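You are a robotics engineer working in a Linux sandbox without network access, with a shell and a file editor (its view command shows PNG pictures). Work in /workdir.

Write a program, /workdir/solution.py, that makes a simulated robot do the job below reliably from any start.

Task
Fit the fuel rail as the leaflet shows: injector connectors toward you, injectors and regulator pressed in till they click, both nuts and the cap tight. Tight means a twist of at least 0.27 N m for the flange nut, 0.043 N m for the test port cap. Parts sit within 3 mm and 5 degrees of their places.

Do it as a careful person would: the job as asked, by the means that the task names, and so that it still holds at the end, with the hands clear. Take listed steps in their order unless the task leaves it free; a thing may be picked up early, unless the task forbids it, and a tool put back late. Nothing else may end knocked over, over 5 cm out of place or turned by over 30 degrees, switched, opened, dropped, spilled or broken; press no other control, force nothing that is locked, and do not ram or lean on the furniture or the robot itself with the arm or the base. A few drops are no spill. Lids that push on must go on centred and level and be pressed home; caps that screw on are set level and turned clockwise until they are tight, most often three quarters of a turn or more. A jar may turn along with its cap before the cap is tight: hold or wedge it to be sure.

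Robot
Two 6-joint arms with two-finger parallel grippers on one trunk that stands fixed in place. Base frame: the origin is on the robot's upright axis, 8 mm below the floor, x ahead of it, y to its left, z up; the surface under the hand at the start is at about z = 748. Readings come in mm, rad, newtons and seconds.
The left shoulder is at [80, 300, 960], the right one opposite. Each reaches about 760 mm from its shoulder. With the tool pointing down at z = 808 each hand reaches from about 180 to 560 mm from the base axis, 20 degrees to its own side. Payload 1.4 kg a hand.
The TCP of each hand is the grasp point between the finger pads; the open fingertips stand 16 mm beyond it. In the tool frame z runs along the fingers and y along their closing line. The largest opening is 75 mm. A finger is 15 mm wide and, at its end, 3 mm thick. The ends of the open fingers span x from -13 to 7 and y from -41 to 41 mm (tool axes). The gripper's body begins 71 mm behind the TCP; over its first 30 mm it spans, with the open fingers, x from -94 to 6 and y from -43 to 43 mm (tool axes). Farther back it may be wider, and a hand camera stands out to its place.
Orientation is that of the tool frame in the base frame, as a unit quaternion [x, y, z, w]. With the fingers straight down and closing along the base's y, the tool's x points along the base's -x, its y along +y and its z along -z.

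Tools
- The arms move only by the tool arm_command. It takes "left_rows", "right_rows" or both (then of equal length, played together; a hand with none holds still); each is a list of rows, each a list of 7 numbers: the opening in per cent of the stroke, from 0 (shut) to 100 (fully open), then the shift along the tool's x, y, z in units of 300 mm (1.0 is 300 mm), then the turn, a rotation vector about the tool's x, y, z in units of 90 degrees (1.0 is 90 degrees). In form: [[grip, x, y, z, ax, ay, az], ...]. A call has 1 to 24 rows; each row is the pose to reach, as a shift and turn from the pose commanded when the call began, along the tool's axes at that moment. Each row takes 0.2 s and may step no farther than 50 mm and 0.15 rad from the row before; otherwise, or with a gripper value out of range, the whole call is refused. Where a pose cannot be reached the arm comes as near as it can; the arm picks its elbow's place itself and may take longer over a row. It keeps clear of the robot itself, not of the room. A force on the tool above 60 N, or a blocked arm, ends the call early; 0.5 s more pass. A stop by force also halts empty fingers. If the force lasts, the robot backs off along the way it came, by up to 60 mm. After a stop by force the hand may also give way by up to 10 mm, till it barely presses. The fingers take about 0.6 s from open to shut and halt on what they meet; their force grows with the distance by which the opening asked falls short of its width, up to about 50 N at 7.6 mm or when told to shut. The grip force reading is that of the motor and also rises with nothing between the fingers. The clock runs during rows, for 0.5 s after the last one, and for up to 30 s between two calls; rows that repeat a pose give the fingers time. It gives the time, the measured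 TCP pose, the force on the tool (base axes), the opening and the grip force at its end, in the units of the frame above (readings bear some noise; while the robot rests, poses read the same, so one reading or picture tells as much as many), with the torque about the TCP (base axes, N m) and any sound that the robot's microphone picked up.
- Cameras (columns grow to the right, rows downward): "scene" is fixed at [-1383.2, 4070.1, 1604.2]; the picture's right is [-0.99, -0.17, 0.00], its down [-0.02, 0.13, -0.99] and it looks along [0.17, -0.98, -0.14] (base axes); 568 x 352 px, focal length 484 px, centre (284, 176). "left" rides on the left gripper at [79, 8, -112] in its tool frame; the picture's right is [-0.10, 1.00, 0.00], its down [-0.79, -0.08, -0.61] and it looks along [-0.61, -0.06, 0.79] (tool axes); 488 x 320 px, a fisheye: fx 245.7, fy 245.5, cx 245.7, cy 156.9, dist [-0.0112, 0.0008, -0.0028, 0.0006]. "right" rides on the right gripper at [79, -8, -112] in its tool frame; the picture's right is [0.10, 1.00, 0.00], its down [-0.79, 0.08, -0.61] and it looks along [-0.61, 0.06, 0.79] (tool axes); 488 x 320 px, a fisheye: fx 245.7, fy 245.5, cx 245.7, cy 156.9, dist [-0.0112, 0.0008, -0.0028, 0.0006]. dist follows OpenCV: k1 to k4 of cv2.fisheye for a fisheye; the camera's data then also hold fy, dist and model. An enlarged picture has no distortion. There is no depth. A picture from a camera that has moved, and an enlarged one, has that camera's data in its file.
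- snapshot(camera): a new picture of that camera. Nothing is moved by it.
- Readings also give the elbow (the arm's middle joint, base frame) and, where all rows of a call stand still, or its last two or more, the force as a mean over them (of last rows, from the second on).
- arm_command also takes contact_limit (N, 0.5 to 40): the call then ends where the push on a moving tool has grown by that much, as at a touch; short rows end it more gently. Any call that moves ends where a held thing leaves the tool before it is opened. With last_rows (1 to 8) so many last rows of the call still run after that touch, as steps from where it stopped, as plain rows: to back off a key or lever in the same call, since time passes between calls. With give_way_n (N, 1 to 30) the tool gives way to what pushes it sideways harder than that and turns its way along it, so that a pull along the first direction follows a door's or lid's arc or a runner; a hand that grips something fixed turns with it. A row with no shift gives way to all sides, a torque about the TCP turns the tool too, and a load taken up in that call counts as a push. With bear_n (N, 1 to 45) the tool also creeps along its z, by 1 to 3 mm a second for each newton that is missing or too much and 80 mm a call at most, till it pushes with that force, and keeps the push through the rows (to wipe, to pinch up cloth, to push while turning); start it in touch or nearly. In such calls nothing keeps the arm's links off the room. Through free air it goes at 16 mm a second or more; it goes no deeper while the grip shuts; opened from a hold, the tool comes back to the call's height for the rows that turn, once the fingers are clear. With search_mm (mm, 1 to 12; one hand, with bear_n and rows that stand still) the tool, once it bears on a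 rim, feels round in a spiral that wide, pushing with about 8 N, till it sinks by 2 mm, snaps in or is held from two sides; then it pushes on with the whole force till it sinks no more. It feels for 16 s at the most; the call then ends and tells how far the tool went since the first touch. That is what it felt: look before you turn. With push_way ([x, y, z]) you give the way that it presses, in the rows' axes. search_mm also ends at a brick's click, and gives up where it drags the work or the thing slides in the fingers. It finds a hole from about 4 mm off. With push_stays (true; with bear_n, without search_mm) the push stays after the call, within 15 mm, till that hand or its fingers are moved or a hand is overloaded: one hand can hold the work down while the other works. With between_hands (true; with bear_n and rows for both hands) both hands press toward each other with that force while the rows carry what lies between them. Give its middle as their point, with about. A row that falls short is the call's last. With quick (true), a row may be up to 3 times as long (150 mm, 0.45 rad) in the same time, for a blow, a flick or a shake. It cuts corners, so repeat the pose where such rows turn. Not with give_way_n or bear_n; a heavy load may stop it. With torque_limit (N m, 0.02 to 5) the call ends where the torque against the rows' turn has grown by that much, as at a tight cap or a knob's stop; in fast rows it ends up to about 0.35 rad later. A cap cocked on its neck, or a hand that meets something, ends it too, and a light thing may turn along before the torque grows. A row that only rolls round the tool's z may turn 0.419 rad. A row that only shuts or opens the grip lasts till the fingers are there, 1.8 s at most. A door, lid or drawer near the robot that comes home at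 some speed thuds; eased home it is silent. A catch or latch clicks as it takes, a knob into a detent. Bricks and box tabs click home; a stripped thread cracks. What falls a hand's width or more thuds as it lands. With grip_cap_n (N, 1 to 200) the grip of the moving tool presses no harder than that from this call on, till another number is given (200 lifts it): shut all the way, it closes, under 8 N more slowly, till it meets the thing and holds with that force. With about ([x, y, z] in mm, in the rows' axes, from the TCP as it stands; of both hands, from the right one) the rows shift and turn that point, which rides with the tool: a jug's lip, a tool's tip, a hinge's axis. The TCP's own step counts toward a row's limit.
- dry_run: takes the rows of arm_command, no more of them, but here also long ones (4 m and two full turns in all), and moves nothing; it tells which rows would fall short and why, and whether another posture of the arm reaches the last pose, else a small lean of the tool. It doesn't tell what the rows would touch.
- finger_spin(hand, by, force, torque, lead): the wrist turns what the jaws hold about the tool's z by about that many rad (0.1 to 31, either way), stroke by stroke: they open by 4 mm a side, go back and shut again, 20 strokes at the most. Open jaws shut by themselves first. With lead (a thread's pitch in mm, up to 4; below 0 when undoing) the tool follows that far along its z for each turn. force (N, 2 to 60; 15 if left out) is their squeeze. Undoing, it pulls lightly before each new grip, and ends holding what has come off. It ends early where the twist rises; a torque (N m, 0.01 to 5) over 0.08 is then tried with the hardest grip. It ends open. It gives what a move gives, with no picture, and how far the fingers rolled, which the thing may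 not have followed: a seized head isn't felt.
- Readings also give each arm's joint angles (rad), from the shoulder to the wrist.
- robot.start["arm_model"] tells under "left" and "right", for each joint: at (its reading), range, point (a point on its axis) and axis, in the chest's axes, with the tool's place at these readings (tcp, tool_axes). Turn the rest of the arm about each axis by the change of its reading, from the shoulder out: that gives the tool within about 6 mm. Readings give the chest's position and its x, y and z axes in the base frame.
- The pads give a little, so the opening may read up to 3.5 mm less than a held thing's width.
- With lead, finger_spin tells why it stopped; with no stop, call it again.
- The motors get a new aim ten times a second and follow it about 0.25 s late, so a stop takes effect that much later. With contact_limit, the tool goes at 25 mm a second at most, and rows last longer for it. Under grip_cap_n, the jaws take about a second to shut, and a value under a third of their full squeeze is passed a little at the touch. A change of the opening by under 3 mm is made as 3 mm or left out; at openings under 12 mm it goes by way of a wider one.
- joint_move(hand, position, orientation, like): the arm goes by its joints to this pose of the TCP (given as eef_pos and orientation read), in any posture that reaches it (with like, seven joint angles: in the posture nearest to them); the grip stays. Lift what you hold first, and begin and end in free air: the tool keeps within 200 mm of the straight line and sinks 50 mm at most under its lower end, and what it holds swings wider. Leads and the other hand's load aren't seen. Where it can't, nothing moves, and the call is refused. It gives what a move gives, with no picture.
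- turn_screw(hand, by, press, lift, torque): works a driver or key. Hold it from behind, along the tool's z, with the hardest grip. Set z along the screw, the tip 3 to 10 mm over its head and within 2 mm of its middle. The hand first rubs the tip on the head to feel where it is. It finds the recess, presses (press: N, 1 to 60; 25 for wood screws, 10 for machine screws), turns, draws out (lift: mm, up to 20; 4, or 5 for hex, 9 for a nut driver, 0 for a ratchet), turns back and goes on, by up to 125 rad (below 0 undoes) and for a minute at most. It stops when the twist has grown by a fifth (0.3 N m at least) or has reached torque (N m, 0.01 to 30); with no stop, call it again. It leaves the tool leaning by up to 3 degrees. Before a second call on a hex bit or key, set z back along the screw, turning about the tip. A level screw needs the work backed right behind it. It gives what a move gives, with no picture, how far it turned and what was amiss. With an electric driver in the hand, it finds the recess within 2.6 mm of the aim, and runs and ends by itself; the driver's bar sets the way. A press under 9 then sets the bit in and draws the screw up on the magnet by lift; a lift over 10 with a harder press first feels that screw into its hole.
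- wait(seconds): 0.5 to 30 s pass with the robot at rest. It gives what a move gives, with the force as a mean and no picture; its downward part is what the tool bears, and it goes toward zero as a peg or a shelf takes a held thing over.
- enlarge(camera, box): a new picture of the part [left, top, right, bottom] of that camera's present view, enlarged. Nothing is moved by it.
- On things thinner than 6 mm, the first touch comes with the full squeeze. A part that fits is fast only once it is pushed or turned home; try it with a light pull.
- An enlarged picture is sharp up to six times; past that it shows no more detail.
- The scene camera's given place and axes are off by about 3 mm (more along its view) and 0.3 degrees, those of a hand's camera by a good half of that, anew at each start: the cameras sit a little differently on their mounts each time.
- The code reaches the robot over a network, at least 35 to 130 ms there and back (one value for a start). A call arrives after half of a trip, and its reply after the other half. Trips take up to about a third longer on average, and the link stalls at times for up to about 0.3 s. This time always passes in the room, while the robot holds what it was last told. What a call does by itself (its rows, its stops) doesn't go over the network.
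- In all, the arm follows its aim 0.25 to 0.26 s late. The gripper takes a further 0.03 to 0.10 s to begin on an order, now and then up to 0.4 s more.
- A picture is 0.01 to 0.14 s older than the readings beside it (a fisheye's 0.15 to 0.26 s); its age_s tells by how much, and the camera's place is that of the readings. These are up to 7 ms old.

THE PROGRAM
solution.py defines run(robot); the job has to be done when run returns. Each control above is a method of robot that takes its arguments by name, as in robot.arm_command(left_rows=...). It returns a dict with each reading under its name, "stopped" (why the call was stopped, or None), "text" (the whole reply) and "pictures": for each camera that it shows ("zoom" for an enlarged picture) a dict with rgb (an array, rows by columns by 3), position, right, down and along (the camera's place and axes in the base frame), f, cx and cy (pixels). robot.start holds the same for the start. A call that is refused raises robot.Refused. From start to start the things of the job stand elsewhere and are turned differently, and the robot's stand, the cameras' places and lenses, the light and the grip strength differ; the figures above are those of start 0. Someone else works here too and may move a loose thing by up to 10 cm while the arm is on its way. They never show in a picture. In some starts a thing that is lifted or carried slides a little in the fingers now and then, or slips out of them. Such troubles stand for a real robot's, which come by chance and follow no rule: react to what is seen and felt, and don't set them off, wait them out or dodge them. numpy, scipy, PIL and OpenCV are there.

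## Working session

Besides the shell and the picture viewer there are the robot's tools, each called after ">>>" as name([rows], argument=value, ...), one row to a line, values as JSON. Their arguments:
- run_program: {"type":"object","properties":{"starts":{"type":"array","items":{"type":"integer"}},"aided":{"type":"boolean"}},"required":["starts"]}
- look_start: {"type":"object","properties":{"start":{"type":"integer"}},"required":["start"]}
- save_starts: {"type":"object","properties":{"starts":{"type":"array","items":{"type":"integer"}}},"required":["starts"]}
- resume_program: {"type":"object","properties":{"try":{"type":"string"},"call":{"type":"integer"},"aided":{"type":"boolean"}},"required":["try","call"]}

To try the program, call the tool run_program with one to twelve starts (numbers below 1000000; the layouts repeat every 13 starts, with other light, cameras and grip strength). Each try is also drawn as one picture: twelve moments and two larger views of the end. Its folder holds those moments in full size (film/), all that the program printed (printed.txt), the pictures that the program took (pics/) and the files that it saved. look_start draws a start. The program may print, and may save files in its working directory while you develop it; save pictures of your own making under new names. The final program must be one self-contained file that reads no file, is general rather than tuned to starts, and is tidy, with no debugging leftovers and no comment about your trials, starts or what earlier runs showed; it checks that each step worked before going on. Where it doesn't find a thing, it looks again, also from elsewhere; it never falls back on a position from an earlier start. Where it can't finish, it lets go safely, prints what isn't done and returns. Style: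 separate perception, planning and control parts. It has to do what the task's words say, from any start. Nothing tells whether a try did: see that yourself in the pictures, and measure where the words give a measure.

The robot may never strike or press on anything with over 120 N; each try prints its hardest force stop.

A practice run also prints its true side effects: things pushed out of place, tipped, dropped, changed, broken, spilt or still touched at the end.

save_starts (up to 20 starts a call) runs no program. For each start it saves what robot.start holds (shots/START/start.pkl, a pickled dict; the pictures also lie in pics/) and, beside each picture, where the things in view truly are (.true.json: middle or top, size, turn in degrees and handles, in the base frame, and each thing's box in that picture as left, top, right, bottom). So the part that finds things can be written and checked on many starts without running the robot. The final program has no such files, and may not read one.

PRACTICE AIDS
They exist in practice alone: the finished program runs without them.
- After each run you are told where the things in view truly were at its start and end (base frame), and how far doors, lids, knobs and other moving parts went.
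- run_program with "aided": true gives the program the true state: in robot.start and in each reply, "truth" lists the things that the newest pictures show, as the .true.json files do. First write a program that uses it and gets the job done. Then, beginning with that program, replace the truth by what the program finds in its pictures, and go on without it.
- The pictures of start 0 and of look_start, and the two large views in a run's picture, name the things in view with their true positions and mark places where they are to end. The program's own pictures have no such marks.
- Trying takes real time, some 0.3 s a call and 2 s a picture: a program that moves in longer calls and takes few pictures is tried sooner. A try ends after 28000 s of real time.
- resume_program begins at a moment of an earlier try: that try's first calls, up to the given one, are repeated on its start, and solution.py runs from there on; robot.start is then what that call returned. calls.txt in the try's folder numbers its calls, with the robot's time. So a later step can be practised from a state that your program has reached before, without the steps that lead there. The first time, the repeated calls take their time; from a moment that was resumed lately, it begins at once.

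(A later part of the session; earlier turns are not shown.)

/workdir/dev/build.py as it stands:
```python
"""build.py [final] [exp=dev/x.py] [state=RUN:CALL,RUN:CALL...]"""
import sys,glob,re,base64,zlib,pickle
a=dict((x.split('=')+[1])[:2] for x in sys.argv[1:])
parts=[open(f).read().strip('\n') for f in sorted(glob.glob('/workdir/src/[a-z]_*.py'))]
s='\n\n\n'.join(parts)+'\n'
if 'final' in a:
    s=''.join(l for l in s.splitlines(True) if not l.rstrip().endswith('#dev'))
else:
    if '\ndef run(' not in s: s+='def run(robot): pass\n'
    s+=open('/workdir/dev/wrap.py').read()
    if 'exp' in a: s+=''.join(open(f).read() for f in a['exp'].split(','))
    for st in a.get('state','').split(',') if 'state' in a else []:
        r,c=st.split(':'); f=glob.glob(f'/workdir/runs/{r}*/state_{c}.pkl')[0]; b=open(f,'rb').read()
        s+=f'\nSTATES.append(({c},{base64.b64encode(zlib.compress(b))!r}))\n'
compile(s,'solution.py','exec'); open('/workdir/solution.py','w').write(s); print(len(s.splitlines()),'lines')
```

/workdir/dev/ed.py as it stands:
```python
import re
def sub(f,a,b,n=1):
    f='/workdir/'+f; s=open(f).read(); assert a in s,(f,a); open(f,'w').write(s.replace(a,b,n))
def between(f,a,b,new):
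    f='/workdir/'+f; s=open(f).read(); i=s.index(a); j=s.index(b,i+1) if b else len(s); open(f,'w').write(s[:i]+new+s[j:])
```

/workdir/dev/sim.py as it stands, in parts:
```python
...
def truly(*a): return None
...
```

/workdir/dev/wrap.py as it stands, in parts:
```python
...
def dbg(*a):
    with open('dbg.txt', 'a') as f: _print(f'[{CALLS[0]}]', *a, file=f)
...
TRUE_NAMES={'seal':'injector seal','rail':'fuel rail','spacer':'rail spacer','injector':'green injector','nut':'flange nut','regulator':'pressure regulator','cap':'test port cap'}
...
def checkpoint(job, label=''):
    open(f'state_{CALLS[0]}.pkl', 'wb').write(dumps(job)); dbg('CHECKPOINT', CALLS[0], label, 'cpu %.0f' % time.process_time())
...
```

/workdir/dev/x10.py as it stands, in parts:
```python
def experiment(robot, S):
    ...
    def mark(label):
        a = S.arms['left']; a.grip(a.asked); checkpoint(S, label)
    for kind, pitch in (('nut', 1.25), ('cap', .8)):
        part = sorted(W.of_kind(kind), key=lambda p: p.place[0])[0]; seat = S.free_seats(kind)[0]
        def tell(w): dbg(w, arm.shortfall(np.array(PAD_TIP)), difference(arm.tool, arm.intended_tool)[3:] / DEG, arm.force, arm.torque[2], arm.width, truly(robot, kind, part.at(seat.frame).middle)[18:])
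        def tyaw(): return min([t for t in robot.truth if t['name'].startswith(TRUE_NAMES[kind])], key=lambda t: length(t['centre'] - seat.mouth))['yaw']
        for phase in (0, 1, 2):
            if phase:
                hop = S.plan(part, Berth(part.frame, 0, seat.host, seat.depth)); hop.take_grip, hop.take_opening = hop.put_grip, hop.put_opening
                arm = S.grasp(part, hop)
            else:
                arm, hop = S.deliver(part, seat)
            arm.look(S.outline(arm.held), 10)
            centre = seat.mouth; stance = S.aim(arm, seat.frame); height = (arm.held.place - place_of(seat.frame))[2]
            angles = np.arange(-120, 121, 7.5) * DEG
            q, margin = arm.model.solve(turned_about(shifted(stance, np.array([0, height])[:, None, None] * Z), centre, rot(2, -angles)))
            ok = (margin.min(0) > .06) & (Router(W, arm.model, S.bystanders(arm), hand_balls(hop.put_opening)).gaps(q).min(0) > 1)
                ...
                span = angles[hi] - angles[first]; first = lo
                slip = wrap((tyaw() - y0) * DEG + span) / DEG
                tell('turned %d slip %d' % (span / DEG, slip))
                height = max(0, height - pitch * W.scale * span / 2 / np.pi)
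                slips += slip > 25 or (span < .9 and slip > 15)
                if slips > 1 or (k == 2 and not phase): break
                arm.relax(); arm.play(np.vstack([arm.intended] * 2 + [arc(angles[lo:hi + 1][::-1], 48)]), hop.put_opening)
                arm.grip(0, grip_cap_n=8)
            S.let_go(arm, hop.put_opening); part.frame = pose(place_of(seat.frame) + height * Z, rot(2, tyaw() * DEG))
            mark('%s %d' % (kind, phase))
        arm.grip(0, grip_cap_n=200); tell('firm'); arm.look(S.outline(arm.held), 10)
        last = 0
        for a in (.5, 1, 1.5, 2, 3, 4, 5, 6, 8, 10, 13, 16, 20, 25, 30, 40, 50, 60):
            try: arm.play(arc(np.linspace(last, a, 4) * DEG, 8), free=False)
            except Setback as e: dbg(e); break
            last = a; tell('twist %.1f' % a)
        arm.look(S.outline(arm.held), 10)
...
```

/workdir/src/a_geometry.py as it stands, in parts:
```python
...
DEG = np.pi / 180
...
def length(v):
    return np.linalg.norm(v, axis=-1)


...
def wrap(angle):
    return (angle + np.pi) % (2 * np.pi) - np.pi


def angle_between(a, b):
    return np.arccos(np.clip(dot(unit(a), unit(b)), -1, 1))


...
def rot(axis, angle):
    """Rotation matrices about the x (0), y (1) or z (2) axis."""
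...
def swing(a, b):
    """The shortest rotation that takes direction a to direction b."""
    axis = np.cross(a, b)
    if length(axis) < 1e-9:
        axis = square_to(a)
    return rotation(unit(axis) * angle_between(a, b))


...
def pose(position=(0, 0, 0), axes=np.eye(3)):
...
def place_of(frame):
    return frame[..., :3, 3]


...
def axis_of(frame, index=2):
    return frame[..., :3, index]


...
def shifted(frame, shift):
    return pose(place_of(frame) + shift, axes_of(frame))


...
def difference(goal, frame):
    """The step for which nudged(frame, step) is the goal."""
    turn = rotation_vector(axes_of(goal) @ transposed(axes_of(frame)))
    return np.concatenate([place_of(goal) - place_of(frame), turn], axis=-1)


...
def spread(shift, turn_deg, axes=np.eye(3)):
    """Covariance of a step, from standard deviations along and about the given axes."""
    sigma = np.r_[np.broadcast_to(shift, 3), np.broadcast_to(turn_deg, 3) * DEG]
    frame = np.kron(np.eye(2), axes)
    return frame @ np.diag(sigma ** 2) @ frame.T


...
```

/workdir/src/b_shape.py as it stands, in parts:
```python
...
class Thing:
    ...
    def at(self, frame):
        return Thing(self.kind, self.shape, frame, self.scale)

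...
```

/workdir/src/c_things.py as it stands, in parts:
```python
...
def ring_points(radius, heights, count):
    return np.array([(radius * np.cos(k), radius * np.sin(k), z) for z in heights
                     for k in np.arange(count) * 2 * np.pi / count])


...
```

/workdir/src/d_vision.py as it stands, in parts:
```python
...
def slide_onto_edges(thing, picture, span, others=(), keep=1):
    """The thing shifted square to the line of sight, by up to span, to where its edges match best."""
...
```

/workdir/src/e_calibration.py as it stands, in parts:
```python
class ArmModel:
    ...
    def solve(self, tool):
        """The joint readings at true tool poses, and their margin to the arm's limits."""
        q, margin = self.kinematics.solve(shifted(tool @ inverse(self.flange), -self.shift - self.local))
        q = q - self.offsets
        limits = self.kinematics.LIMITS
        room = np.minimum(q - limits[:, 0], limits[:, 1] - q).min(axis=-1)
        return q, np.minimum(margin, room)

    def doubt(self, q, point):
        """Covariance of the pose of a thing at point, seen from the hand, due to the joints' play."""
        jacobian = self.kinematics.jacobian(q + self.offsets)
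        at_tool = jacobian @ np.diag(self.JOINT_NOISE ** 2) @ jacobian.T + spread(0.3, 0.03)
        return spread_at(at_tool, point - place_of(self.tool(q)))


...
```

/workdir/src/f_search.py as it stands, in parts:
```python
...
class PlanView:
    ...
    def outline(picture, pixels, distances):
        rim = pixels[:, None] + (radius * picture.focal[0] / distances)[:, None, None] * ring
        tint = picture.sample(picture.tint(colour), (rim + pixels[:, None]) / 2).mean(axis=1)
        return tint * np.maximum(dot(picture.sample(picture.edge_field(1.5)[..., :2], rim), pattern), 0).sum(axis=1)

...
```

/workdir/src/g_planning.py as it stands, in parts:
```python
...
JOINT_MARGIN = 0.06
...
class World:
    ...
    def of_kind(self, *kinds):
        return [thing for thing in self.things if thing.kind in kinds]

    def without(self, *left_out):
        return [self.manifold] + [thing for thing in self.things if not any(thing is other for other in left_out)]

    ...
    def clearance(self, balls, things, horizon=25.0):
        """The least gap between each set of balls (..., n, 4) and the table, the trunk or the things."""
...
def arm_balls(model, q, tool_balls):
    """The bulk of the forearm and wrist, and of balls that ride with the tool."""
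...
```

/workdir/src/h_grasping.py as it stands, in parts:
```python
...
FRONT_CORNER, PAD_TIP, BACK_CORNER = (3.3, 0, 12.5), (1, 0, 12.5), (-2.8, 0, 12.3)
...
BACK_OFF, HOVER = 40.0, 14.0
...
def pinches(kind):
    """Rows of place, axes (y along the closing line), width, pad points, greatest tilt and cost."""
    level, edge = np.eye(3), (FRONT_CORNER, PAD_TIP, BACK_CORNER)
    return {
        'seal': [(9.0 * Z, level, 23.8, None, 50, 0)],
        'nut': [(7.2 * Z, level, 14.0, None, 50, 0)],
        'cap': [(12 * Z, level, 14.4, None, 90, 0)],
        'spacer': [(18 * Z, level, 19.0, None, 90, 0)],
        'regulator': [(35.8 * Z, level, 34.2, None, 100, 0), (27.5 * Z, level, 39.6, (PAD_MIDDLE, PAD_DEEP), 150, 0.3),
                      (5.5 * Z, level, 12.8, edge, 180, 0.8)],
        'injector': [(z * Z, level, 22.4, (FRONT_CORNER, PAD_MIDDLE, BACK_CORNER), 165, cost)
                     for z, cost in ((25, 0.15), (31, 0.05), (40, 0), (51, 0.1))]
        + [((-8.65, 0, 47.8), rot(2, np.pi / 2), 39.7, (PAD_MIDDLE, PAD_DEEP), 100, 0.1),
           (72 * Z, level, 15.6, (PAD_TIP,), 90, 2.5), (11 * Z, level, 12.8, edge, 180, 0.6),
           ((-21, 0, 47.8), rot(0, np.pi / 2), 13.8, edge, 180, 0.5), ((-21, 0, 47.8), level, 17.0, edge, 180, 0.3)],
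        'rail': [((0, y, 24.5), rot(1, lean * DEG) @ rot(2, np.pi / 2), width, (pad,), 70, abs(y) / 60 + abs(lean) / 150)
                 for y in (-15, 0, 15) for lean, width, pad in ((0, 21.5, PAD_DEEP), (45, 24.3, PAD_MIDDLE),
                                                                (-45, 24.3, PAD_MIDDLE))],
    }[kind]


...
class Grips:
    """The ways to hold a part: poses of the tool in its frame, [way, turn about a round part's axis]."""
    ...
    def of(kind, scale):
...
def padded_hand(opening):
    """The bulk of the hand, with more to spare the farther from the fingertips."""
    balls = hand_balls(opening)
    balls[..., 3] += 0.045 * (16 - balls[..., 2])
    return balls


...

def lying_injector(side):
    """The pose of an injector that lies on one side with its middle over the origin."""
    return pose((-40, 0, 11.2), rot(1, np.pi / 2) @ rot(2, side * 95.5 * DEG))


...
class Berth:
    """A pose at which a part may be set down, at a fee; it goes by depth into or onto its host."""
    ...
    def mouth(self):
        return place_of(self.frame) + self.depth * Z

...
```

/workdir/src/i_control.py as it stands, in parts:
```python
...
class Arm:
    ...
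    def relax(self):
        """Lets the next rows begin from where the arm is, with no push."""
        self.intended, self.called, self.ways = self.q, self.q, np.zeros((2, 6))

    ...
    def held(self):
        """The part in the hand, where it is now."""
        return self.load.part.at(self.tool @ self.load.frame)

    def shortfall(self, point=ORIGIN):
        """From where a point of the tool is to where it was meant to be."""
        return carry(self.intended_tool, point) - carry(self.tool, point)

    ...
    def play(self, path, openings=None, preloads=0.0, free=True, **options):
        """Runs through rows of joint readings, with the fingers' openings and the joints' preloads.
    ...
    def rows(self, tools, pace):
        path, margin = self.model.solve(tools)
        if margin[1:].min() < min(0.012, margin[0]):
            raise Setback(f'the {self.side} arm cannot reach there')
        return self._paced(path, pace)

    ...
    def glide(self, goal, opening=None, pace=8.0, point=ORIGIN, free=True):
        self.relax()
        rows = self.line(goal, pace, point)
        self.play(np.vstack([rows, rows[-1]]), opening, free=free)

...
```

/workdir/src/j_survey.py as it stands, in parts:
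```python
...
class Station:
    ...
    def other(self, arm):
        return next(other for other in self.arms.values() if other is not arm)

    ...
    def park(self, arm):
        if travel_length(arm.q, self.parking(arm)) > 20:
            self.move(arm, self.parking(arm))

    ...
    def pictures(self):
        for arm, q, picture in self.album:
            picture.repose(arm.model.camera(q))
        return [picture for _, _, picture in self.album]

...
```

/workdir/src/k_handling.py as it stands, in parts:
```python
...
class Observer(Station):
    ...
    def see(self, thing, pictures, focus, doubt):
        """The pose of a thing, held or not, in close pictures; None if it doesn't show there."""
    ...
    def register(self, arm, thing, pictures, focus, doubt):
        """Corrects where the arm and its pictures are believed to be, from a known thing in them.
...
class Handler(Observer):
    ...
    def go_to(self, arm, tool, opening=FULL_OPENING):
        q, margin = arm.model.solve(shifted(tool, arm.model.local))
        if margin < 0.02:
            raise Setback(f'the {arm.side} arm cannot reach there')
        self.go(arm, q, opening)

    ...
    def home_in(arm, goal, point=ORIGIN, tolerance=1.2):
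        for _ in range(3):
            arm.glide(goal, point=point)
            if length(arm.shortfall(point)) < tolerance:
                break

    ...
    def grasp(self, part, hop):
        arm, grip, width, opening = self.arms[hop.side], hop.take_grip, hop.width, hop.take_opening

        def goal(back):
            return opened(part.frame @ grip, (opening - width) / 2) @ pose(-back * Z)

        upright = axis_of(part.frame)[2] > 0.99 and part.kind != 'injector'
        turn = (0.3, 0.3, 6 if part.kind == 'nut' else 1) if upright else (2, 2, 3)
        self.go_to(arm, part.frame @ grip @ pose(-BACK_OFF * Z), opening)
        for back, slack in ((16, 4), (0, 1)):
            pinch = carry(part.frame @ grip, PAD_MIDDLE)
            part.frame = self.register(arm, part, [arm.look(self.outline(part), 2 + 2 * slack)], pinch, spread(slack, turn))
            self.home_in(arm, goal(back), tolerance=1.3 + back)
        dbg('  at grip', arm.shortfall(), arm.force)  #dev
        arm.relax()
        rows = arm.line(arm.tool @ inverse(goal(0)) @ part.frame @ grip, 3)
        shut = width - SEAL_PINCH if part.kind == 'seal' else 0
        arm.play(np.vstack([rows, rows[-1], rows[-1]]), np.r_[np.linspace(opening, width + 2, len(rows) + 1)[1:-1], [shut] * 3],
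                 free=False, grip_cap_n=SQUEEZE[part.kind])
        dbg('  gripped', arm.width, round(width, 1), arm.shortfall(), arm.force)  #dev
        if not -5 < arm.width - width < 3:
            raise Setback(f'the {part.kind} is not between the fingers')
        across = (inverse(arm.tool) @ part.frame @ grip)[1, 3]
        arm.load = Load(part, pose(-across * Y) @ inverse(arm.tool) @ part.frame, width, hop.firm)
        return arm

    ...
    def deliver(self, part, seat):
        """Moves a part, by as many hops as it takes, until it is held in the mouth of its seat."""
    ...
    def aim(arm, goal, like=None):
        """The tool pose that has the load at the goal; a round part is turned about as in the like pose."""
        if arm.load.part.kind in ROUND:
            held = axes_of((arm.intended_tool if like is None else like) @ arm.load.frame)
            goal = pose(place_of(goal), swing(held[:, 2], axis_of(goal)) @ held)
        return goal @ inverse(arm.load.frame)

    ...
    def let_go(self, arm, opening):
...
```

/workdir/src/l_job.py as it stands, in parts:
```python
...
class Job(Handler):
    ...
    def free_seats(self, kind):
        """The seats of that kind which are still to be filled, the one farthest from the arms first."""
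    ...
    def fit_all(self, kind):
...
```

>>> resume_program(try="042_start24", call=517, aided=true)

```text
start 24: the program ran to its end; ended at 1224 s after 40 calls; force stops 0; side effects: fr nut0 is still touched; picture: runs/045_start24/film.png
truly, at the start (base frame, mm): injector seal middle [364.0, 364.0, 773.0], turned -89.0 degrees; injector seal middle [422.0, 365.0, 773.0], turned -89.0 degrees; injector seal middle [480.0, 366.0, 773.0], turned -89.0 degrees; injector seal middle [539.0, 368.0, 773.0], turned -89.0 degrees; fuel rail middle [409.0, 11.0, 764.0], turned -73.0 degrees; rail spacer middle [444.0, -248.0, 774.0], turned -92.0 degrees; rail spacer middle [502.0, -251.0, 774.0], turned -92.0 degrees; green injector middle [474.0, 253.0, 752.0], turned 60.0 degrees; green injector middle [636.0, 369.0, 752.0], turned -137.0 degrees; green injector middle [688.0, 225.0, 752.0], turned -144.0 degrees; flange nut middle [441.0, -310.0, 765.0], turned -92.0 degrees; flange nut middle [499.0, -313.0, 765.0], turned -92.0 degrees; pressure regulator middle [596.0, -147.0, 768.0], turned 142.0 degrees; test port cap middle [562.0, -315.0, 769.0], turned -92.0 degrees; rail parts block middle [530.0, -283.0, 756.0], turned -92.0 degrees; nut driver middle [622.0, -448.0, 813.0], turned -58.0 degrees
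truly, at the end (base frame, mm): injector seal middle [533.0, -28.0, 811.0], turned -102.0 degrees; injector seal middle [538.0, -110.0, 811.0], turned -117.0 degrees; injector seal middle [522.0, 137.0, 811.0], turned -146.0 degrees; fuel rail middle [550.0, 25.0, 879.0], turned -86.0 degrees; rail spacer middle [577.0, -66.0, 858.0], turned -71.0 degrees; rail spacer middle [564.0, 98.0, 858.0], turned -70.0 degrees; green injector middle [525.0, -28.0, 835.0], turned -86.0 degrees; green injector middle [530.0, -111.0, 835.0], turned -86.0 degrees; green injector middle [519.0, 54.0, 835.0], turned -84.0 degrees; green injector middle [514.0, 136.0, 835.0], turned -84.0 degrees; flange nut middle [576.0, -66.0, 885.0], turned 6.0 degrees; pressure regulator middle [596.0, -147.0, 768.0], turned 142.0 degrees; leaflet middle [808.0, -74.0, 870.0], turned -81.0 degrees; rail parts block middle [530.0, -283.0, 756.0], turned -92.0 degrees; injector block middle [452.0, 332.0, 755.0], turned -89.0 degrees; nut driver middle [622.0, -448.0, 813.0], turned -58.0 degrees
CRASH <run_path>.Setback: the nut is not between the fingers
```

```bash
cd /workdir && tail -32 runs/045_start24/dbg.txt | cut -c1-200; cat dev/ms.py; python3 dev/ms.py 045_start24 4 0.6 536 560
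```

```text
[521]    see  nut m 0.86 n 124 [ 0.13 -0.72 -3.32] [-0.02  0.    0.32]
[523]    see  nut m 0.84 n 213 [ 0.36 -0.08 -0.1 ] [-0.01  0.03  0.2 ]
[524]   at grip [-0.25  0.7  -0.53] [-2.3  1.4  3.1]
[525]   gripped 11.8 12.6 [-1.71  0.2  -1.5 ] [0.59 0.05 0.49]
[527]    see held nut m 0.81 n 184 [ 1.15 -0.    0.59] [-0.29  0.36 -0.31]
[530]    see  manifold m 0.70 n 285 [ 2.    0.28 -0.01] [ 0.11 -0.05  0.04]
[532]    see  manifold m 0.78 n 302 [ 1.55 -0.64  1.11] [-0.15  0.11  0.02]
[533]   at 6 [-0.37 -0.25  6.33] [-0.17  0.09 -0.02] [-1.9 -0.2  1.5]
[534]    see  manifold m 0.57 n 388 [ 0.02  0.17 -0.05] [ 0.01  0.04 -0.01]
[535]    see  manifold m 0.39 n 73 [ 0.2   0.21 -0.03] [-0.02 -0.01 -0.  ]
[535]    see held nut m 0.68 n 257 [-0.1  -0.42 -0.02] [-0.91  0.11  0.48]
[535]   sight [-0.5  -1.04  6.39] nut true-believed [ 0.29 -1.12  1.95] yaw -12 tilt 0
[536]   at -3.5 [ 0.62  0.01 -3.55] [ 0.05 -0.04  0.04] [6.1 1.6 0.7]
[537] span -7.499999999999999 119.99999999999999 8.37463182722388
[539] turned 112 slip 1 [ 0.36 -0.06  1.09] [-0.5   0.47  0.73] [-6.1 -5.9 -1.2] 0.08 11.6 [ 0.8  -1.09  8.26] yaw -123 tilt 0
[542] turned 119 slip 1 [ 0.88 -0.12  1.89] [-0.27  0.58  0.79] [-6.4 -6.6  0.3] 0.07 12.2 [ 0.8  -1.09  7.26] yaw 117 tilt 0
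[545] turned 119 slip 9 [ 1.82 -0.95  2.46] [-0.05  0.92  0.87] [-7.2 -5.6  0.2] 0.05 16.3 [ 0.8  -1.09  7.26] yaw 8 tilt 0
[548] CHECKPOINT 548 nut 0 cpu 3
[548]  plan nut 1.70 R(50/0>50/0)
[551]    see  nut m 0.37 n 205 [-0.62  0.61  0.19] [ 0.01 -0.01 -0.64]
[553]    see  nut m 0.46 n 205 [ 0.27  0.04 -0.19] [-0.01  0.01 -0.63]
[556]   at grip [3.33 1.1  4.55] [7.2 1.1 0.2]
[557]   gripped 16.0 12.6 [-5.11  0.13 -0.31] [7.04 1.19 0.38]
[557] Traceback (most recent call last):
  File "solution.py", line 2837, in run
    if 'experiment' in globals(): experiment(rec, loads(zlib.decompress(base64.b64decode(STATE[1])), rec) if STATE else None)
  File "solution.py", line 2856, in experiment
    arm = S.grasp(part, hop)
  File "solution.py", line 2508, in grasp
    raise Setback(f'the {part.kind} is not between the fingers')
<run_path>.Setback: the nut is not between the fingers
[557] wall 77 cpu 4 calls wall 74
"""ms.py RUN cols scale [from to] : overlays of measure notes"""
exec(open('/workdir/dev/vt.py').read())
R=Run(sys.argv[1]); lo,hi=(int(sys.argv[4]),int(sys.argv[5])) if len(sys.argv)>5 else (0,10**9)
sel=[int(x) for x in sys.argv[4].split(',')] if len(sys.argv)==5 else None
ims=[];lab=[];sc=float(sys.argv[3])
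for e in R.log:
    c=e['call']
    if e['name'] in('snapshot','enlarge') and lo<=c<=hi and (sel is None or c in sel):
        im=cv2.resize(R.rgb(c),None,fx=sc,fy=sc,interpolation=cv2.INTER_AREA)
        im=(255*(im/255.)**float(os.environ.get('G',.7))).astype(np.uint8); L=str(c)
        for n in R.tagged('measure'):
            if n['picture'].call==c and not os.environ.get('RAW'):
                L+=' %s %.2f'%(n['fit'].kind[:4],n['match'])
                for u,v in EdgeTrace(n['picture'],n['fit'],n['others'],7/sc).pixels: cv2.circle(im,(int(((u+.5)*sc-.5)*16),int(((v+.5)*sc-.5)*16)),12,(255,0,0) if n['fit'].kind!='manifold' else (0,80,255),-1,cv2.LINE_AA,4)
        ims.append(im); lab.append(L)
sheet(ims,int(sys.argv[2]),1,lab,flip=True)
```

View /workdir/pics/a.png

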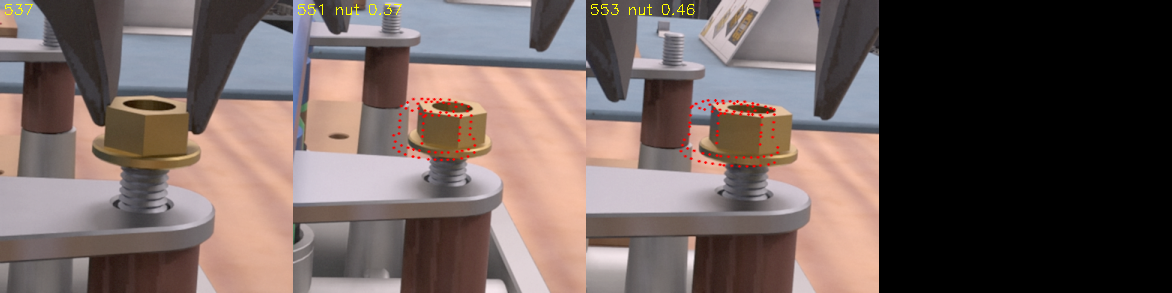

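```bash
cd /workdir && sed -n '/^def load_of/,/^def seen_share/p;/^def settle/,/^def green_pixels/p;/^def pose_round/,$p' src/f_search.py; sed -n '/^class Fit/,/^def sweep/p' src/d_vision.py
```

```text
def load_of(block):
    """The small parts at their spots on a block."""
    spots = {'seal block': [('seal', spot) for spot in SEAL_SPOTS],
             'parts block': [('spacer', spot) for spot in SPACER_SPOTS] + [('nut', spot) for spot in NUT_SPOTS]
             + [('cap', CAP_SPOT)]}.get(block.kind, [])
    return [make(kind, pose(block.point(spot), axes_of(block.frame)), block.scale) for kind, spot in spots]


def find_standing(kind, pictures, manifold, others):
    """Searches the table for one of the big things; None if it isn't seen."""
    height, colour, rise, least = {
        'seal block': (SEAL_BLOCK_TOP, None, 0, 0.45), 'parts block': (PARTS_BLOCK_TOP, None, 0, 0.45),
        'rail': (BAR_TOP, 'blue', -6, 0.4), 'driver': (STAND_TOP, 'orange', 75, 0.25), 'leaflet': (0, None, 0, 0.3)}[kind]
    leaflet = kind == 'leaflet'

    def allowed(places):
        local = manifold.local(places)
        behind = (local[:, 0] > PLATE[1][0] + 30) & (np.abs(local[:, 1]) < 350)
        free = np.all([thing.distance(places) > 5 for thing in others], axis=0)
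        if colour:
            tint = tint_share(pictures, places + rise * manifold.scale * Z, others, colour)
            free &= tint >= 0.4 * tint.max()
        return free & (behind | (not leaflet))

    plan = PlanView(pictures, manifold.place[2] + height * manifold.scale)
    starts = plan.matches(make(kind, np.eye(4), 0.93 if leaflet else manifold.scale), height,
                          (np.arange(-45, 46, 2) if leaflet else np.arange(0, 360, 3)) * DEG, allowed, 5)
    if leaflet:
        starts = [make(kind, start.frame, scale) for start in starts for scale in (0.88, 0.93, 0.98)]
    else:
        starts += [start.at(start.frame @ pose(axes=rot(2, np.pi))) for start in starts]
    found = []
    for start in starts:
        views = best_views(pictures, start.point(start.shape.edges[::40, :3]), others, 6)
        if views:
            fit = fit_edges(start, views, upright_doubt(10, 3), others, blurs=(3, 2, 1, 0.8))
            parts = [fit_edges(part, views, upright_doubt(2, 20), blurs=(1.5, 0.8)).match for part in load_of(fit.thing)]
            found.append((min(1, fit.count / 200) * np.mean([fit.match] * (len(parts) + 1) + parts), fit.thing))
    dbg(kind, np.array([f[0] for f in found]))  #dev
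    score, thing = max(found, key=lambda pair: pair[0], default=(0, None))
    return thing if score > least else None


def seen_share(pictures, places, others, evidence):
def settle(starts, pictures, others, merit=lambda fit: fit.match):
    """The best of the edge fits from several starts, with its merit."""
    per_mm = np.mean([picture.focal[0] / length(starts[0].place - picture.eye) for picture in pictures])
    others = [thing for thing in others if any(in_the_way(thing, picture.eye, starts[0].middle) for picture in pictures)]

    def ranked(things, blurs=(3, 2, 1.5, 1, 0.6, 0.4, 0.3)):
        fits = [fit_edges(thing, pictures, spread_at(spread(4, 12), thing.place - thing.middle), others,
                          np.maximum(per_mm * np.array(blurs), 0.8), slack=2.5) for thing in things]
        return sorted(((fit, merit(fit) * min(1, fit.count / 50)) for fit in fits), key=lambda pair: -pair[1])

    best = ranked([fit.thing for fit, _ in ranked(starts, (3, 2, 1.5))[:4]])[0][0].thing
    steps = np.random.default_rng(0).normal(size=(6, 6)) * [2, 2, 2, 0.15, 0.15, 0.15]
    return ranked([best] + [best.at(shifted(turned_about(best.frame, best.middle, rotation(step[3:])), step[:3]))
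                            for step in steps])[0]


def green_pixels(picture, spot, others):
def pose_round(kind, spot, pictures, scale, others):
    """The turned part whose middle is near the spot, however it lies."""
    ticks = np.arange(-6, 7, 3.0)
    shifts = np.stack(np.meshgrid(ticks, ticks, ticks), axis=-1).reshape(-1, 3)
    starts = []
    for axes in attitudes((0, 75, 90, 105, 180) if kind == 'regulator' else (0, 90, 180), 20):
        guess = make(kind, pose(spot, axes) @ pose(-SHAPES[kind].middle * scale), scale)
        scores = sweep(guess, pictures, guess.place + shifts, 2, tile=1e4, samples=40)
        starts.append((scores.max(), guess.at(shifted(guess.frame, shifts[scores.argmax()]))))
    starts.sort(key=lambda start: -start[0])
    return settle([start for _, start in starts[:6]], pictures, others)


def measure(thing, pictures, focus, doubt, others, trust=0.1):
    """Fits a thing to close pictures.

    doubt is the covariance of its pose at the point focus; trust is what the pictures count
    against it, given that the errors of neighbouring edges go together.
    """
    per_mm = np.mean([picture.focal[0] / length(focus - picture.eye) for picture in pictures])
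    others = [other for other in others if any(in_the_way(other, picture.eye, focus, 110) for picture in pictures)]
    span = 2.5 * np.sqrt(np.diag(doubt)[:3].max())
    doubt = spread_at(doubt, thing.place - focus)
    blurs = np.maximum(per_mm * np.array([1.0, 0.7, 0.45, 0.3, 0.2, 0.15]), 1)
    starts = [thing]
    for picture in (pictures[0], pictures[-1])[:len(pictures)]:
        starts += slide_onto_edges(starts[len(starts) > 1], picture, span, others, keep=3)
    slack = [0.001 if length(picture.eye - pictures[0].eye) < 5 else 0.15 for picture in pictures]
    fits = [fit_edges(start, pictures, doubt * np.sqrt(trust), others, blurs[:4], thing.frame, slack) for start in starts]
    fits = [fit_edges(fit.thing, pictures, doubt * trust, others, blurs[3:], thing.frame, slack) for fit in fits]
    strays = [difference(fit.thing.frame, thing.frame) for fit in fits]
    merits = [fit.match * min(1, fit.count / 40) - 0.008 * stray @ np.linalg.solve(doubt, stray)
              for fit, stray in zip(fits, strays)]
    return fits[int(np.argmax(merits))]
class Fit:
    """The outcome of matching a thing's edges to pictures."""

    def __init__(self, thing, information, match, count):
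        self.thing, self.information, self.match, self.count = thing, information, match, count


def fit_edges(thing, pictures, doubt, others=(), blurs=(4, 2, 1, 1), expected=None, slack=0.001):
    """Moves a thing until its edges lie on those of the pictures.

    doubt is the covariance of its pose about expected (by default where it starts);
    blurs are the match tolerances in pixels, from coarse to fine;
    slack is by how much each picture's own place may be off.
    """
    expected = thing.frame if expected is None else expected
    stiffness = block_diag(np.linalg.inv(doubt), np.diag(np.repeat(np.broadcast_to(slack, len(pictures)), 3) ** -2.0))
    shifts = np.zeros((len(pictures), 3))
    for blur in blurs:
        stride = max(1, int(round(blur / 2.5)))
        traces = [EdgeTrace(picture, thing.at(shifted(thing.frame, shift)), others, 3 + blur / 2)
                  for picture, shift in zip(pictures, shifts)]
        jacobian = np.vstack([np.hstack([trace.jacobian, np.kron(slot, trace.jacobian[:, :3])])
                              for trace, slot in zip(traces, np.eye(len(traces)))])
        if len(jacobian) < 8:
            return Fit(thing, np.zeros((6, 6)), 0.0, 0)
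        found = [trace.peaks(int(np.ceil(3 * blur / stride)), stride) for trace in traces]
        offsets, strengths = (np.vstack(part) for part in zip(*found))
        strayed, step = np.r_[difference(thing.frame, expected), shifts.ravel()], np.zeros(len(stiffness))
        for sigma in blur * np.array([1.2, 1, 1, 0.8, 0.8, 0.7]):
            misses = offsets - (jacobian @ step)[:, None]
            votes = strengths ** 2 * np.exp(-0.5 * (misses / sigma) ** 2)
            votes /= votes.sum(axis=1, keepdims=True) + 0.08
            weight = votes.sum(axis=1) / (2 * sigma) ** 2
            pull = (votes * offsets).sum(axis=1) / (2 * sigma) ** 2
            information = jacobian.T @ (jacobian * weight[:, None])
            step = np.linalg.solve(information + stiffness, jacobian.T @ pull - stiffness @ strayed)
        thing, shifts = thing.at(nudged(thing.frame, step[:6])), shifts + step[6:].reshape(-1, 3)
    return Fit(thing, information[:6, :6], float(votes.sum(axis=1).mean()), len(jacobian))


def slide_onto_edges(thing, picture, span, others=(), keep=1):
    """The thing shifted square to the line of sight, by up to span, to where its edges match best."""
    sight = unit(thing.place - picture.eye)
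    plane = np.stack([square_to(sight), np.cross(sight, square_to(sight))])
    per_mm = picture.focal[0] / length(thing.place - picture.eye)
    stride = max(1, int(np.ceil(span * per_mm / 24)))
    trace = EdgeTrace(picture, thing, others, 3 + 2 * stride)
    if len(trace.rows) < 8:
        return [thing]
    steps = int(np.ceil(span * per_mm / stride))
    grid = np.stack(np.meshgrid(*[np.arange(-steps, steps + 1)] * 2), axis=-1) * stride / per_mm @ plane
    score = trace.shift_scores(grid.reshape(-1, 3), stride).reshape(grid.shape[:2]).astype(np.float32)
    tops = np.argwhere(score >= cv2.dilate(score, np.ones((3, 3))))
    tops = tops[np.argsort(-score[tuple(tops.T)])[:keep]]
    return [thing.at(shifted(thing.frame, grid[row, column])) for row, column in tops]


def sweep(thing, pictures, places, blur, tile=110.0, samples=60):
```

```bash
cd /workdir && python3 - <<'E'
exec(open('/workdir/dev/ed.py').read())
sub('dev/x10.py',"rot(2, tyaw() * DEG))","rot(2, (tyaw() + 90) * DEG))")
sub('dev/x10.py',"hop.take_grip, hop.take_opening = hop.put_grip, hop.put_opening","hop.put_opening = hop.take_opening")
sub('src/h_grasping.py',"'nut': [(7.2 * Z","'nut': [(7.8 * Z")
sub('src/k_handling.py',"if not -5 < arm.width - width < 3:","if not -5 < arm.width - width < 3 + 2 * (part.kind == 'nut'):")
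E
python3 dev/build.py exp=dev/x10.py state=042_start24:517
```

```text
2893 lines
```

>>> resume_program(try="042_start24", call=517, aided=true)

```text
start 24: the program ran to its end; ended at 1504 s after 135 calls; force stops 0; side effects: fr cap is still touched; picture: runs/046_start24/film.png
truly, at the start (base frame, mm): injector seal middle [364.0, 364.0, 773.0], turned -89.0 degrees; injector seal middle [422.0, 365.0, 773.0], turned -89.0 degrees; injector seal middle [480.0, 366.0, 773.0], turned -89.0 degrees; injector seal middle [539.0, 368.0, 773.0], turned -89.0 degrees; fuel rail middle [409.0, 11.0, 764.0], turned -73.0 degrees; rail spacer middle [444.0, -248.0, 774.0], turned -92.0 degrees; rail spacer middle [502.0, -251.0, 774.0], turned -92.0 degrees; green injector middle [474.0, 253.0, 752.0], turned 60.0 degrees; green injector middle [636.0, 369.0, 752.0], turned -137.0 degrees; green injector middle [688.0, 225.0, 752.0], turned -144.0 degrees; flange nut middle [441.0, -310.0, 765.0], turned -92.0 degrees; flange nut middle [499.0, -313.0, 765.0], turned -92.0 degrees; pressure regulator middle [596.0, -147.0, 768.0], turned 142.0 degrees; test port cap middle [562.0, -315.0, 769.0], turned -92.0 degrees; rail parts block middle [530.0, -283.0, 756.0], turned -92.0 degrees; nut driver middle [622.0, -448.0, 813.0], turned -58.0 degrees
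truly, at the end (base frame, mm): injector seal middle [538.0, -110.0, 811.0], turned -117.0 degrees; injector seal middle [522.0, 137.0, 811.0], turned -146.0 degrees; fuel rail middle [550.0, 26.0, 879.0], turned -86.0 degrees; rail spacer middle [577.0, -66.0, 858.0], turned -72.0 degrees; rail spacer middle [566.0, 98.0, 858.0], turned -72.0 degrees; green injector middle [525.0, -28.0, 835.0], turned -86.0 degrees; green injector middle [530.0, -111.0, 835.0], turned -86.0 degrees; green injector middle [519.0, 54.0, 835.0], turned -84.0 degrees; green injector middle [514.0, 136.0, 835.0], turned -84.0 degrees; flange nut middle [576.0, -66.0, 878.0], turned -179.0 degrees; flange nut middle [499.0, -313.0, 765.0], turned -92.0 degrees; pressure regulator middle [596.0, -147.0, 768.0], turned 142.0 degrees; test port cap middle [562.0, -315.0, 769.0], turned -92.0 degrees; rail parts block middle [530.0, -283.0, 756.0], turned -92.0 degrees; nut driver stand middle [622.0, -448.0, 759.0], turned -58.0 degrees; nut driver middle [622.0, -448.0, 813.0], turned -58.0 degrees
CRASH <run_path>.Setback: the cap is not between the fingers
```

```bash
cd /workdir; sed -n '/CHECKPOINT.*nut 0/,$p' runs/046_start24/dbg.txt | cut -c1-190 | sed 's/  */ /g'
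```

```text
[549] CHECKPOINT 549 nut 0 cpu 3
[549] plan nut 1.48 R(50/0>50/0)
[552] see nut m 0.76 n 204 [ 2.86 1.96 -3.7 ] [ 0.01 -0. -0.4 ]
[554] see nut m 0.74 n 204 [0.35 0.23 0.06] [-0.01 0.01 -0.02]
[557] at grip [ 0.93 -0.76 1.74] [5.2 1.8 0.7]
[558] gripped 13.7 12.6 [-0.74 -1.1 -1.68] [ 1.31 -0.43 1.43]
[559] span -22.5 105.0 8.84794195139068
[560] turned 97 slip 0 [ 0.35 2.36 -0.65] [-0.88 0.57 0.47] [-4. -5.5 0.5] 0.04 11.8 [ 0.8 -1.09 7.26] yaw -60 tilt 0
[563] turned 120 slip 4 [0.28 2.09 1.28] [-0.6 0.57 -0.03] [-6.2 -6.5 0.5] 0.08 15.4 [ 0.8 -1.09 7.26] yaw -159 tilt 0
[566] turned 120 slip 1 [0.83 1.82 1.53] [-0.53 0.33 0.17] [-5.8 -6. 0.2] 0.07 16.1 [ 0.8 -1.09 6.26] yaw 96 tilt 0
[569] turned 120 slip 1 [1.55 1.78 2.94] [-0.44 0.51 0.63] [-5.4 -6.8 -0.1] 0.04 16.1 [ 0.8 -1.09 6.26] yaw -12 tilt 0
[572] turned 120 slip 3 [1.32 1.82 0.41] [-0.97 0.39 0.21] [-6.4 -6.1 0.2] 0.08 15.2 [ 0.8 -1.09 5.26] yaw -117 tilt 0
[575] turned 120 slip 3 [3.15 0.88 3.28] [-0.55 1.12 0.86] [-2.8 -3.3 0.3] 0.09 16.3 [ 0.8 -1.09 5.26] yaw 132 tilt 0
[578] turned 120 slip 1 [1.9 1.35 2.17] [-0.32 0.75 0.75] [-6. -7.5 -0.6] 0.07 16.3 [ 0.8 -1.09 5.26] yaw 17 tilt 0
[581] turned 120 slip 1 [2.09 1.37 1.8 ] [-0.38 0.61 0.48] [-4.8 -6.7 0.2] 0.06 16.3 [ 0.8 -1.09 4.26] yaw -86 tilt 0
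[584] turned 120 slip 2 [1.11 1.55 1.47] [-0.55 0.46 0.45] [-5.5 -7.8 0.6] 0.09 16.1 [ 0.8 -1.09 4.26] yaw 166 tilt 0
[587] turned 120 slip 2 [0.98 1.93 2.02] [-0.18 0.67 0.36] [-4.8 -7.1 0. ] 0.11 16.3 [ 0.8 -1.09 4.26] yaw 52 tilt 0
[590] turned 120 slip 1 [2.27 1.18 2.29] [-0.3 1.2 0.84] [-2.8 -3.8 0.5] 0.07 16.1 [ 0.8 -1.09 3.26] yaw -57 tilt 0
[593] turned 120 slip 3 [1.59 1.8 1.17] [-0.56 0.6 0.25] [-5.6 -7.1 -1.4] 0.04 15.6 [ 0.8 -1.09 3.26] yaw -161 tilt 0
[596] turned 120 slip 6 [-0.29 2.67 1.41] [-0.45 0.22 0.17] [-5.3 -7.8 0. ] 0.09 15.0 [ 0.8 -1.09 2.26] yaw 85 tilt 0
[599] turned 120 slip 5 [-0.33 2.73 0.02] [-0.78 0.05 0.31] [-5.9 -7.1 0.2] 0.08 13.9 [ 0.8 -1.09 2.26] yaw -20 tilt 0
[602] turned 120 slip 3 [0.92 2.04 1.2 ] [-0.49 0.28 0.45] [-6.5 -6.8 0.3] 0.06 16.1 [ 0.8 -1.09 2.26] yaw -127 tilt 0
[605] turned 120 slip 3 [1.01 2.26 0.75] [-0.39 0.62 0.49] [-5.7 -6.4 0.5] 0.07 15.4 [ 0.8 -1.09 1.26] yaw 130 tilt 0
[608] turned 120 slip 9 [0.41 2.34 0.15] [-0.48 -0.05 -0.24] [-5.4 -5.4 -0.2] 0.03 14.6 [ 0.8 -1.09 1.26] yaw 43 tilt 0
[611] turned 120 slip 3 [2.18 1.48 0.25] [-0.83 0.68 0.34] [-6.5 -6.1 0.2] 0.08 16.1 [ 0.8 -1.09 1.26] yaw -62 tilt 0
[614] turned 120 slip 26 [-1.3 3. -1.14] [-0.65 -0.4 -0.04] [-5.7 -7.2 0.4] 0.06 13.5 [ 0.8 -1.09 0.26] yaw -151 tilt 0
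[617] TEXT stopped in row 13 (right hand): the held thing left the tool; the commanded pose is now the measured one ['stopped in row 13 (right hand): the held thing left the tool; the comman
[617] the right arm was stopped: stopped in row 13 (right hand): the held thing left the tool; the commanded pose is now the measured one
[617] turned 120 slip 108 [0. 0. 0.] [0. 0. 0.] [2.8 1.7 0.8] -0.07 0.0 [ 0.8 -1.09 0.26] yaw -163 tilt 0
[620] CHECKPOINT 620 nut 1 cpu 4
[620] plan nut 1.65 R(35/0>35/0)
[622] see nut m 0.84 n 194 [ 1.32 -0.45 -1.59] [-0.02 -0.02 0.53]
[624] see nut m 0.82 n 203 [0.37 0.35 0.07] [-0.01 -0.03 0.48]
[625] at grip [ 0.36 -0.08 -0.14] [-4.7 -2.9 0.6]
[626] gripped 12.0 12.6 [-0.39 -0.62 -0.25] [1.86 1.2 2.43]
[627] span -90.0 14.999999999999998 1.3897539061794077
[628] firm [-0.4 -0.65 -0.25] [ 0.2 -0.09 -0.02] [2.76 1.7 2.61] -0.02 11.8 [ 0.8 -1.09 0.26] yaw -163 tilt 0
[630] twist 0.5 [ 0.31 -0.58 0.2 ] [-0.06 0.18 0.33] [-7.5 -4.2 -0.1] 0.07 11.6 [ 0.8 -1.09 0.26] yaw -163 tilt 0
[631] twist 1.0 [ 0.17 -0.3 0.08] [-0.2 0.15 0.65] [5.7 4.6 5.8] 0.11 11.6 [ 0.8 -1.09 0.26] yaw -163 tilt 0
[632] twist 1.5 [ 0.03 -0.32 0.35] [-0.2 0.33 0.8 ] [-7.6 -5. 0.1] 0.2 11.6 [ 0.8 -1.09 0.26] yaw -163 tilt 0
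[633] twist 2.0 [-0.1 -0.24 -0.16] [-0.25 0.18 1.12] [5.6 3.4 5.1] 0.24 11.6 [ 0.8 -1.09 0.26] yaw -163 tilt 0
[634] twist 3.0 [-0.01 -0.48 0.38] [-0.34 0.31 1.01] [-0.8 -0.9 -0.3] 0.24 11.8 [ 0.8 -1.09 0.26] yaw -164 tilt 0
[635] twist 4.0 [-0.02 -0.32 0.24] [-0.44 0.13 1.31] [-6.7 -6.1 -0.3] 0.35 11.8 [ 0.8 -1.09 0.26] yaw -165 tilt 0
[636] twist 5.0 [-0.04 -0.27 0.51] [-0.44 0.24 1.41] [-5.9 -5.8 0.1] 0.32 11.8 [ 0.8 -1.09 0.26] yaw -165 tilt 0
[637] twist 6.0 [-0.32 0.08 0.31] [-0.4 0.31 1.17] [-7.9 -5. 0.3] 0.29 11.8 [ 0.8 -1.09 0.26] yaw -167 tilt 0
[638] twist 8.0 [-0.11 -0.14 -0.06] [-0.4 0.22 1.8 ] [-6.1 -5.3 0. ] 0.42 11.8 [ 0.8 -1.09 0.26] yaw -168 tilt 0
[639] twist 10.0 [-0.19 -0.19 0.07] [-0.39 0.17 1.76] [-7.2 -6. -0.2] 0.41 11.8 [ 0.8 -1.09 0.26] yaw -170 tilt 0
[640] twist 13.0 [-0.71 -0.55 -0.2 ] [-0.28 0.34 2.29] [-4.7 -5.2 0. ] 0.5 11.8 [ 0.8 -1.09 0.26] yaw -172 tilt 0
[641] twist 16.0 [-2.66 -1.41 -0.95] [-0.41 0.13 1.85] [-7.1 -6.2 0. ] 0.44 11.8 [ 0.8 -1.09 0.26] yaw -175 tilt 0
[642] twist 20.0 [-4.51 -2.39 -2.33] [-0.33 -0.47 2.35] [-5.8 -5.2 0.2] 0.59 11.8 [ 0.8 -1.09 0.26] yaw -179 tilt 0
[642] the right arm cannot reach there
[646] CHECKPOINT 646 nut cpu 5
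[646] plan cap 1.90 R(49/0>50/0)
[648] see cap m 0.77 n 120 [ 1.33 -0.14 -1.75] [-0.04 0.01 0. ]
[650] see cap m 0.86 n 110 [-0.14 0.04 -1.03] [-0.03 -0.01 0. ]
[651] at grip [-1.1 0.23 -0.2 ] [-4.4 0.4 3.2]
[652] gripped 16.1 13.0 [0.61 0.01 0.03] [1.27 0.1 0.48]
[652] Traceback (most recent call last):
 File "solution.py", line 2837, in run
 if 'experiment' in globals(): experiment(rec, loads(zlib.decompress(base64.b64decode(STATE[1])), rec) if STATE else None)
 File "solution.py", line 2858, in experiment
 arm, hop = S.deliver(part, seat)
 File "solution.py", line 2542, in deliver
 arm = self.grasp(part, hop)
 File "solution.py", line 2508, in grasp
 raise Setback(f'the {part.kind} is not between the fingers')
<run_path>.Setback: the cap is not between the fingers
[652] wall 416 cpu 5 calls wall 412
```

```bash
cd /workdir && python3 - <<'E'
exec(open('/workdir/dev/ed.py').read())
sub('src/h_grasping.py','''def lying_injector(side):''','''class Crank:
    """A hand's swing about an upright thread: the tool's first pose from the part's foot, and the clockwise span."""

    ANGLES = np.arange(48) * 7.5 * DEG

    def __init__(self, world, model, part, seat, grips):
        """Of the grips, each taken all round the thread, chooses the one with the widest swing."""
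        self.opening = pinches(part.kind)[0][2] * part.scale + 13
        tools = pose(axes=rot(2, -self.ANGLES)) @ grips[:, None]
        stops = [shifted(tools, place_of(seat.frame)), shifted(tools, part.place),
                 shifted(tools, part.place) @ pose(-BACK_OFF / 2 * Z)]
        q, margins = model.solve(np.stack(stops))
        room = world.clearance(arm_balls(model, q, padded_hand(self.opening)), world.without(part), 4).min(axis=0)
        ease = np.minimum((margins.min(axis=0) - JOINT_MARGIN) / 0.15, room / 4)
        ease = np.minimum.accumulate([np.roll(ease, -steps, axis=1) for steps in range(17)], axis=0)
        self.spans = self.ANGLES[(ease[1:] > 0).sum(axis=0)]
        merits = self.spans + 0.3 * np.clip(ease[[0, 8]], 0, 1).mean(axis=0) - 0.5 * axis_of(tools)[..., 2]
        best = np.unravel_index(merits.argmax(), merits.shape)
        self.grip, self.span, self.merit = tools[best], self.spans[best], merits[best]

    def tools(self, foot, angles, lead=0.0):
        """The tool's poses at these angles, going down by lead for each turn."""
        return pose(foot - np.multiply.outer(angles * lead / (2 * np.pi), Z), rot(2, -angles)) @ self.grip


def lying_injector(side):''')
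sub('src/k_handling.py','''        dbg('  gripped',''','''        if arm.width > width:
            arm.grip(shut)
        dbg('  gripped',''')
sub('src/f_search.py','''    starts = [thing]
    for picture in (pictures[0], pictures[-1])[:len(pictures)]:
        starts += slide_onto_edges(starts[len(starts) > 1], picture, span, others, keep=3)
''','''    starts = []
    for yaw in (0, 20, -20) if thing.kind == 'nut' and doubt[5, 5] > (10 * DEG) ** 2 else (0,):
        slid = [thing.at(thing.frame @ pose(axes=rot(2, yaw * DEG)))]
        for picture in (pictures[0], pictures[-1])[:len(pictures)]:
            slid += slide_onto_edges(slid[len(slid) > 1], picture, span, others, keep=3)
        starts += slid
''')
E
cat > dev/x10.py <<'E'

def experiment(robot, S):
    W = S.world
    def mark(label):
        a = S.arms['left']; a.grip(a.asked); checkpoint(S, label)
    def tyaw(): return min([t for t in robot.truth if t['name'].startswith(TRUE_NAMES[part.kind])], key=lambda t: length(t['centre'] - seat.mouth))['yaw']
    def tell(w): dbg(w, arm.shortfall(np.array(PAD_TIP)).round(1), '%.1f' % (difference(arm.tool, arm.intended_tool)[5] / DEG), 'T %.2f' % (arm.torque[2] + np.cross(place_of(arm.tool) - part.place, arm.force)[2] / 1000), arm.width, 'yaw', tyaw())
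    def arc(a, b, pace, opening=None):
        r = arm.rows(crank.tools(part.place, np.linspace(a, b, 17), lead), pace); arm.play(np.vstack([arm.intended] * 2 * bool(opening) + [r, r[-1]]), opening, free=bool(opening))
    def look(wide):
        if wide: S.register(arm, seat.host, [arm.look(seat.mouth[None], 85)], seat.mouth, spread(2.5, .3))
        pics = [arm.look(np.vstack([S.outline(part), place_of(seat.frame) + ring_points(16, [-18, 0], 6)]), 4)]
        S.register(arm, seat.host, pics, seat.mouth, spread(.6, .2))
        part.frame = S.see(part, pics, part.place, spread((.3, .3, 1.5 if wide else .5), (.1, .1, 30)))
        dbg('height', part.place - place_of(seat.frame), truly(robot, part.kind, part.at(seat.frame).middle)[18:])
    def start():
        crank, arm = max(((Crank(W, a.model, part, seat, Grips.of(part.kind, round(W.scale, 3)).tools[:, 0]), a) for a in S.arms.values()), key=lambda p: p[0].merit)
        dbg('crank', arm.side, crank.span / DEG, angle_between(axis_of(crank.grip), -Z) / DEG)
        S.go_to(arm, crank.tools(part.place, 0) @ pose(-20 * Z), crank.opening)
        return crank, arm
    part = S.fitted[-1]; seat = Berth(part.frame, 0, W.manifold, 12); lead = 0
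    crank, arm = start(); look(1); S.home_in(arm, crank.tools(part.place, 0)); arm.grip(0, grip_cap_n=200); tell('firm')
    for a in np.arange(0, 70, 4) * DEG:
        try: arc(a, a + 4 * DEG, 12)
        except Setback as e: dbg(e); break
        tell('twist %.0f' % (a / DEG + 4))
    arm.grip(crank.opening); arm.glide(arm.tool @ pose(-20 * Z))
    part = W.of_kind('cap')[0]; seat = S.free_seats('cap')[0]; lead = .8 * W.scale
    arm, hop = S.deliver(part, seat); part.frame = pose(seat.mouth + (arm.held.place - seat.mouth) * Z); arm.look(S.outline(arm.held), 10)
    grip = shifted(S.aim(arm, part.frame), -part.place)
    crank = Crank(W, arm.model, part, seat, grip[None]); crank.grip = grip; S.park(S.other(arm))
    arc(0, crank.spans[0, 0], 30); tell('first %.0f' % (crank.spans[0, 0] / DEG)); f = part.frame; S.let_go(arm, hop.put_opening); part.frame = f
    crank, arm = start(); look(1); slips = 0
    for k in range(30):
        S.home_in(arm, crank.tools(part.place, 0)); arm.grip(0, grip_cap_n=(3, 3, 5, 5, 8, 8, 12, 20, 35, 200)[slips])
        if arm.width > 14.5: arm.grip(0)
        y0 = tyaw(); tell('shut')
        try: arc(0, crank.span, 45)
        except Setback as e: dbg(e)
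        slip = wrap((tyaw() - y0) * DEG + crank.span) / DEG; tell('slips %d slip %d' % (slips, slip)); slips += slip > 30 or slips > 0
        if slips > 9: break
        arm.relax(); arc(crank.span, 0, 48, crank.opening); look(0)
    arm.grip(crank.opening); arm.glide(arm.tool @ pose(-20 * Z)); S.fitted.append(part); mark('cap')
    S.fit_all('regulator')
E
python3 dev/build.py exp=dev/x10.py state=046_start24:646
```

```text
2919 lines
```

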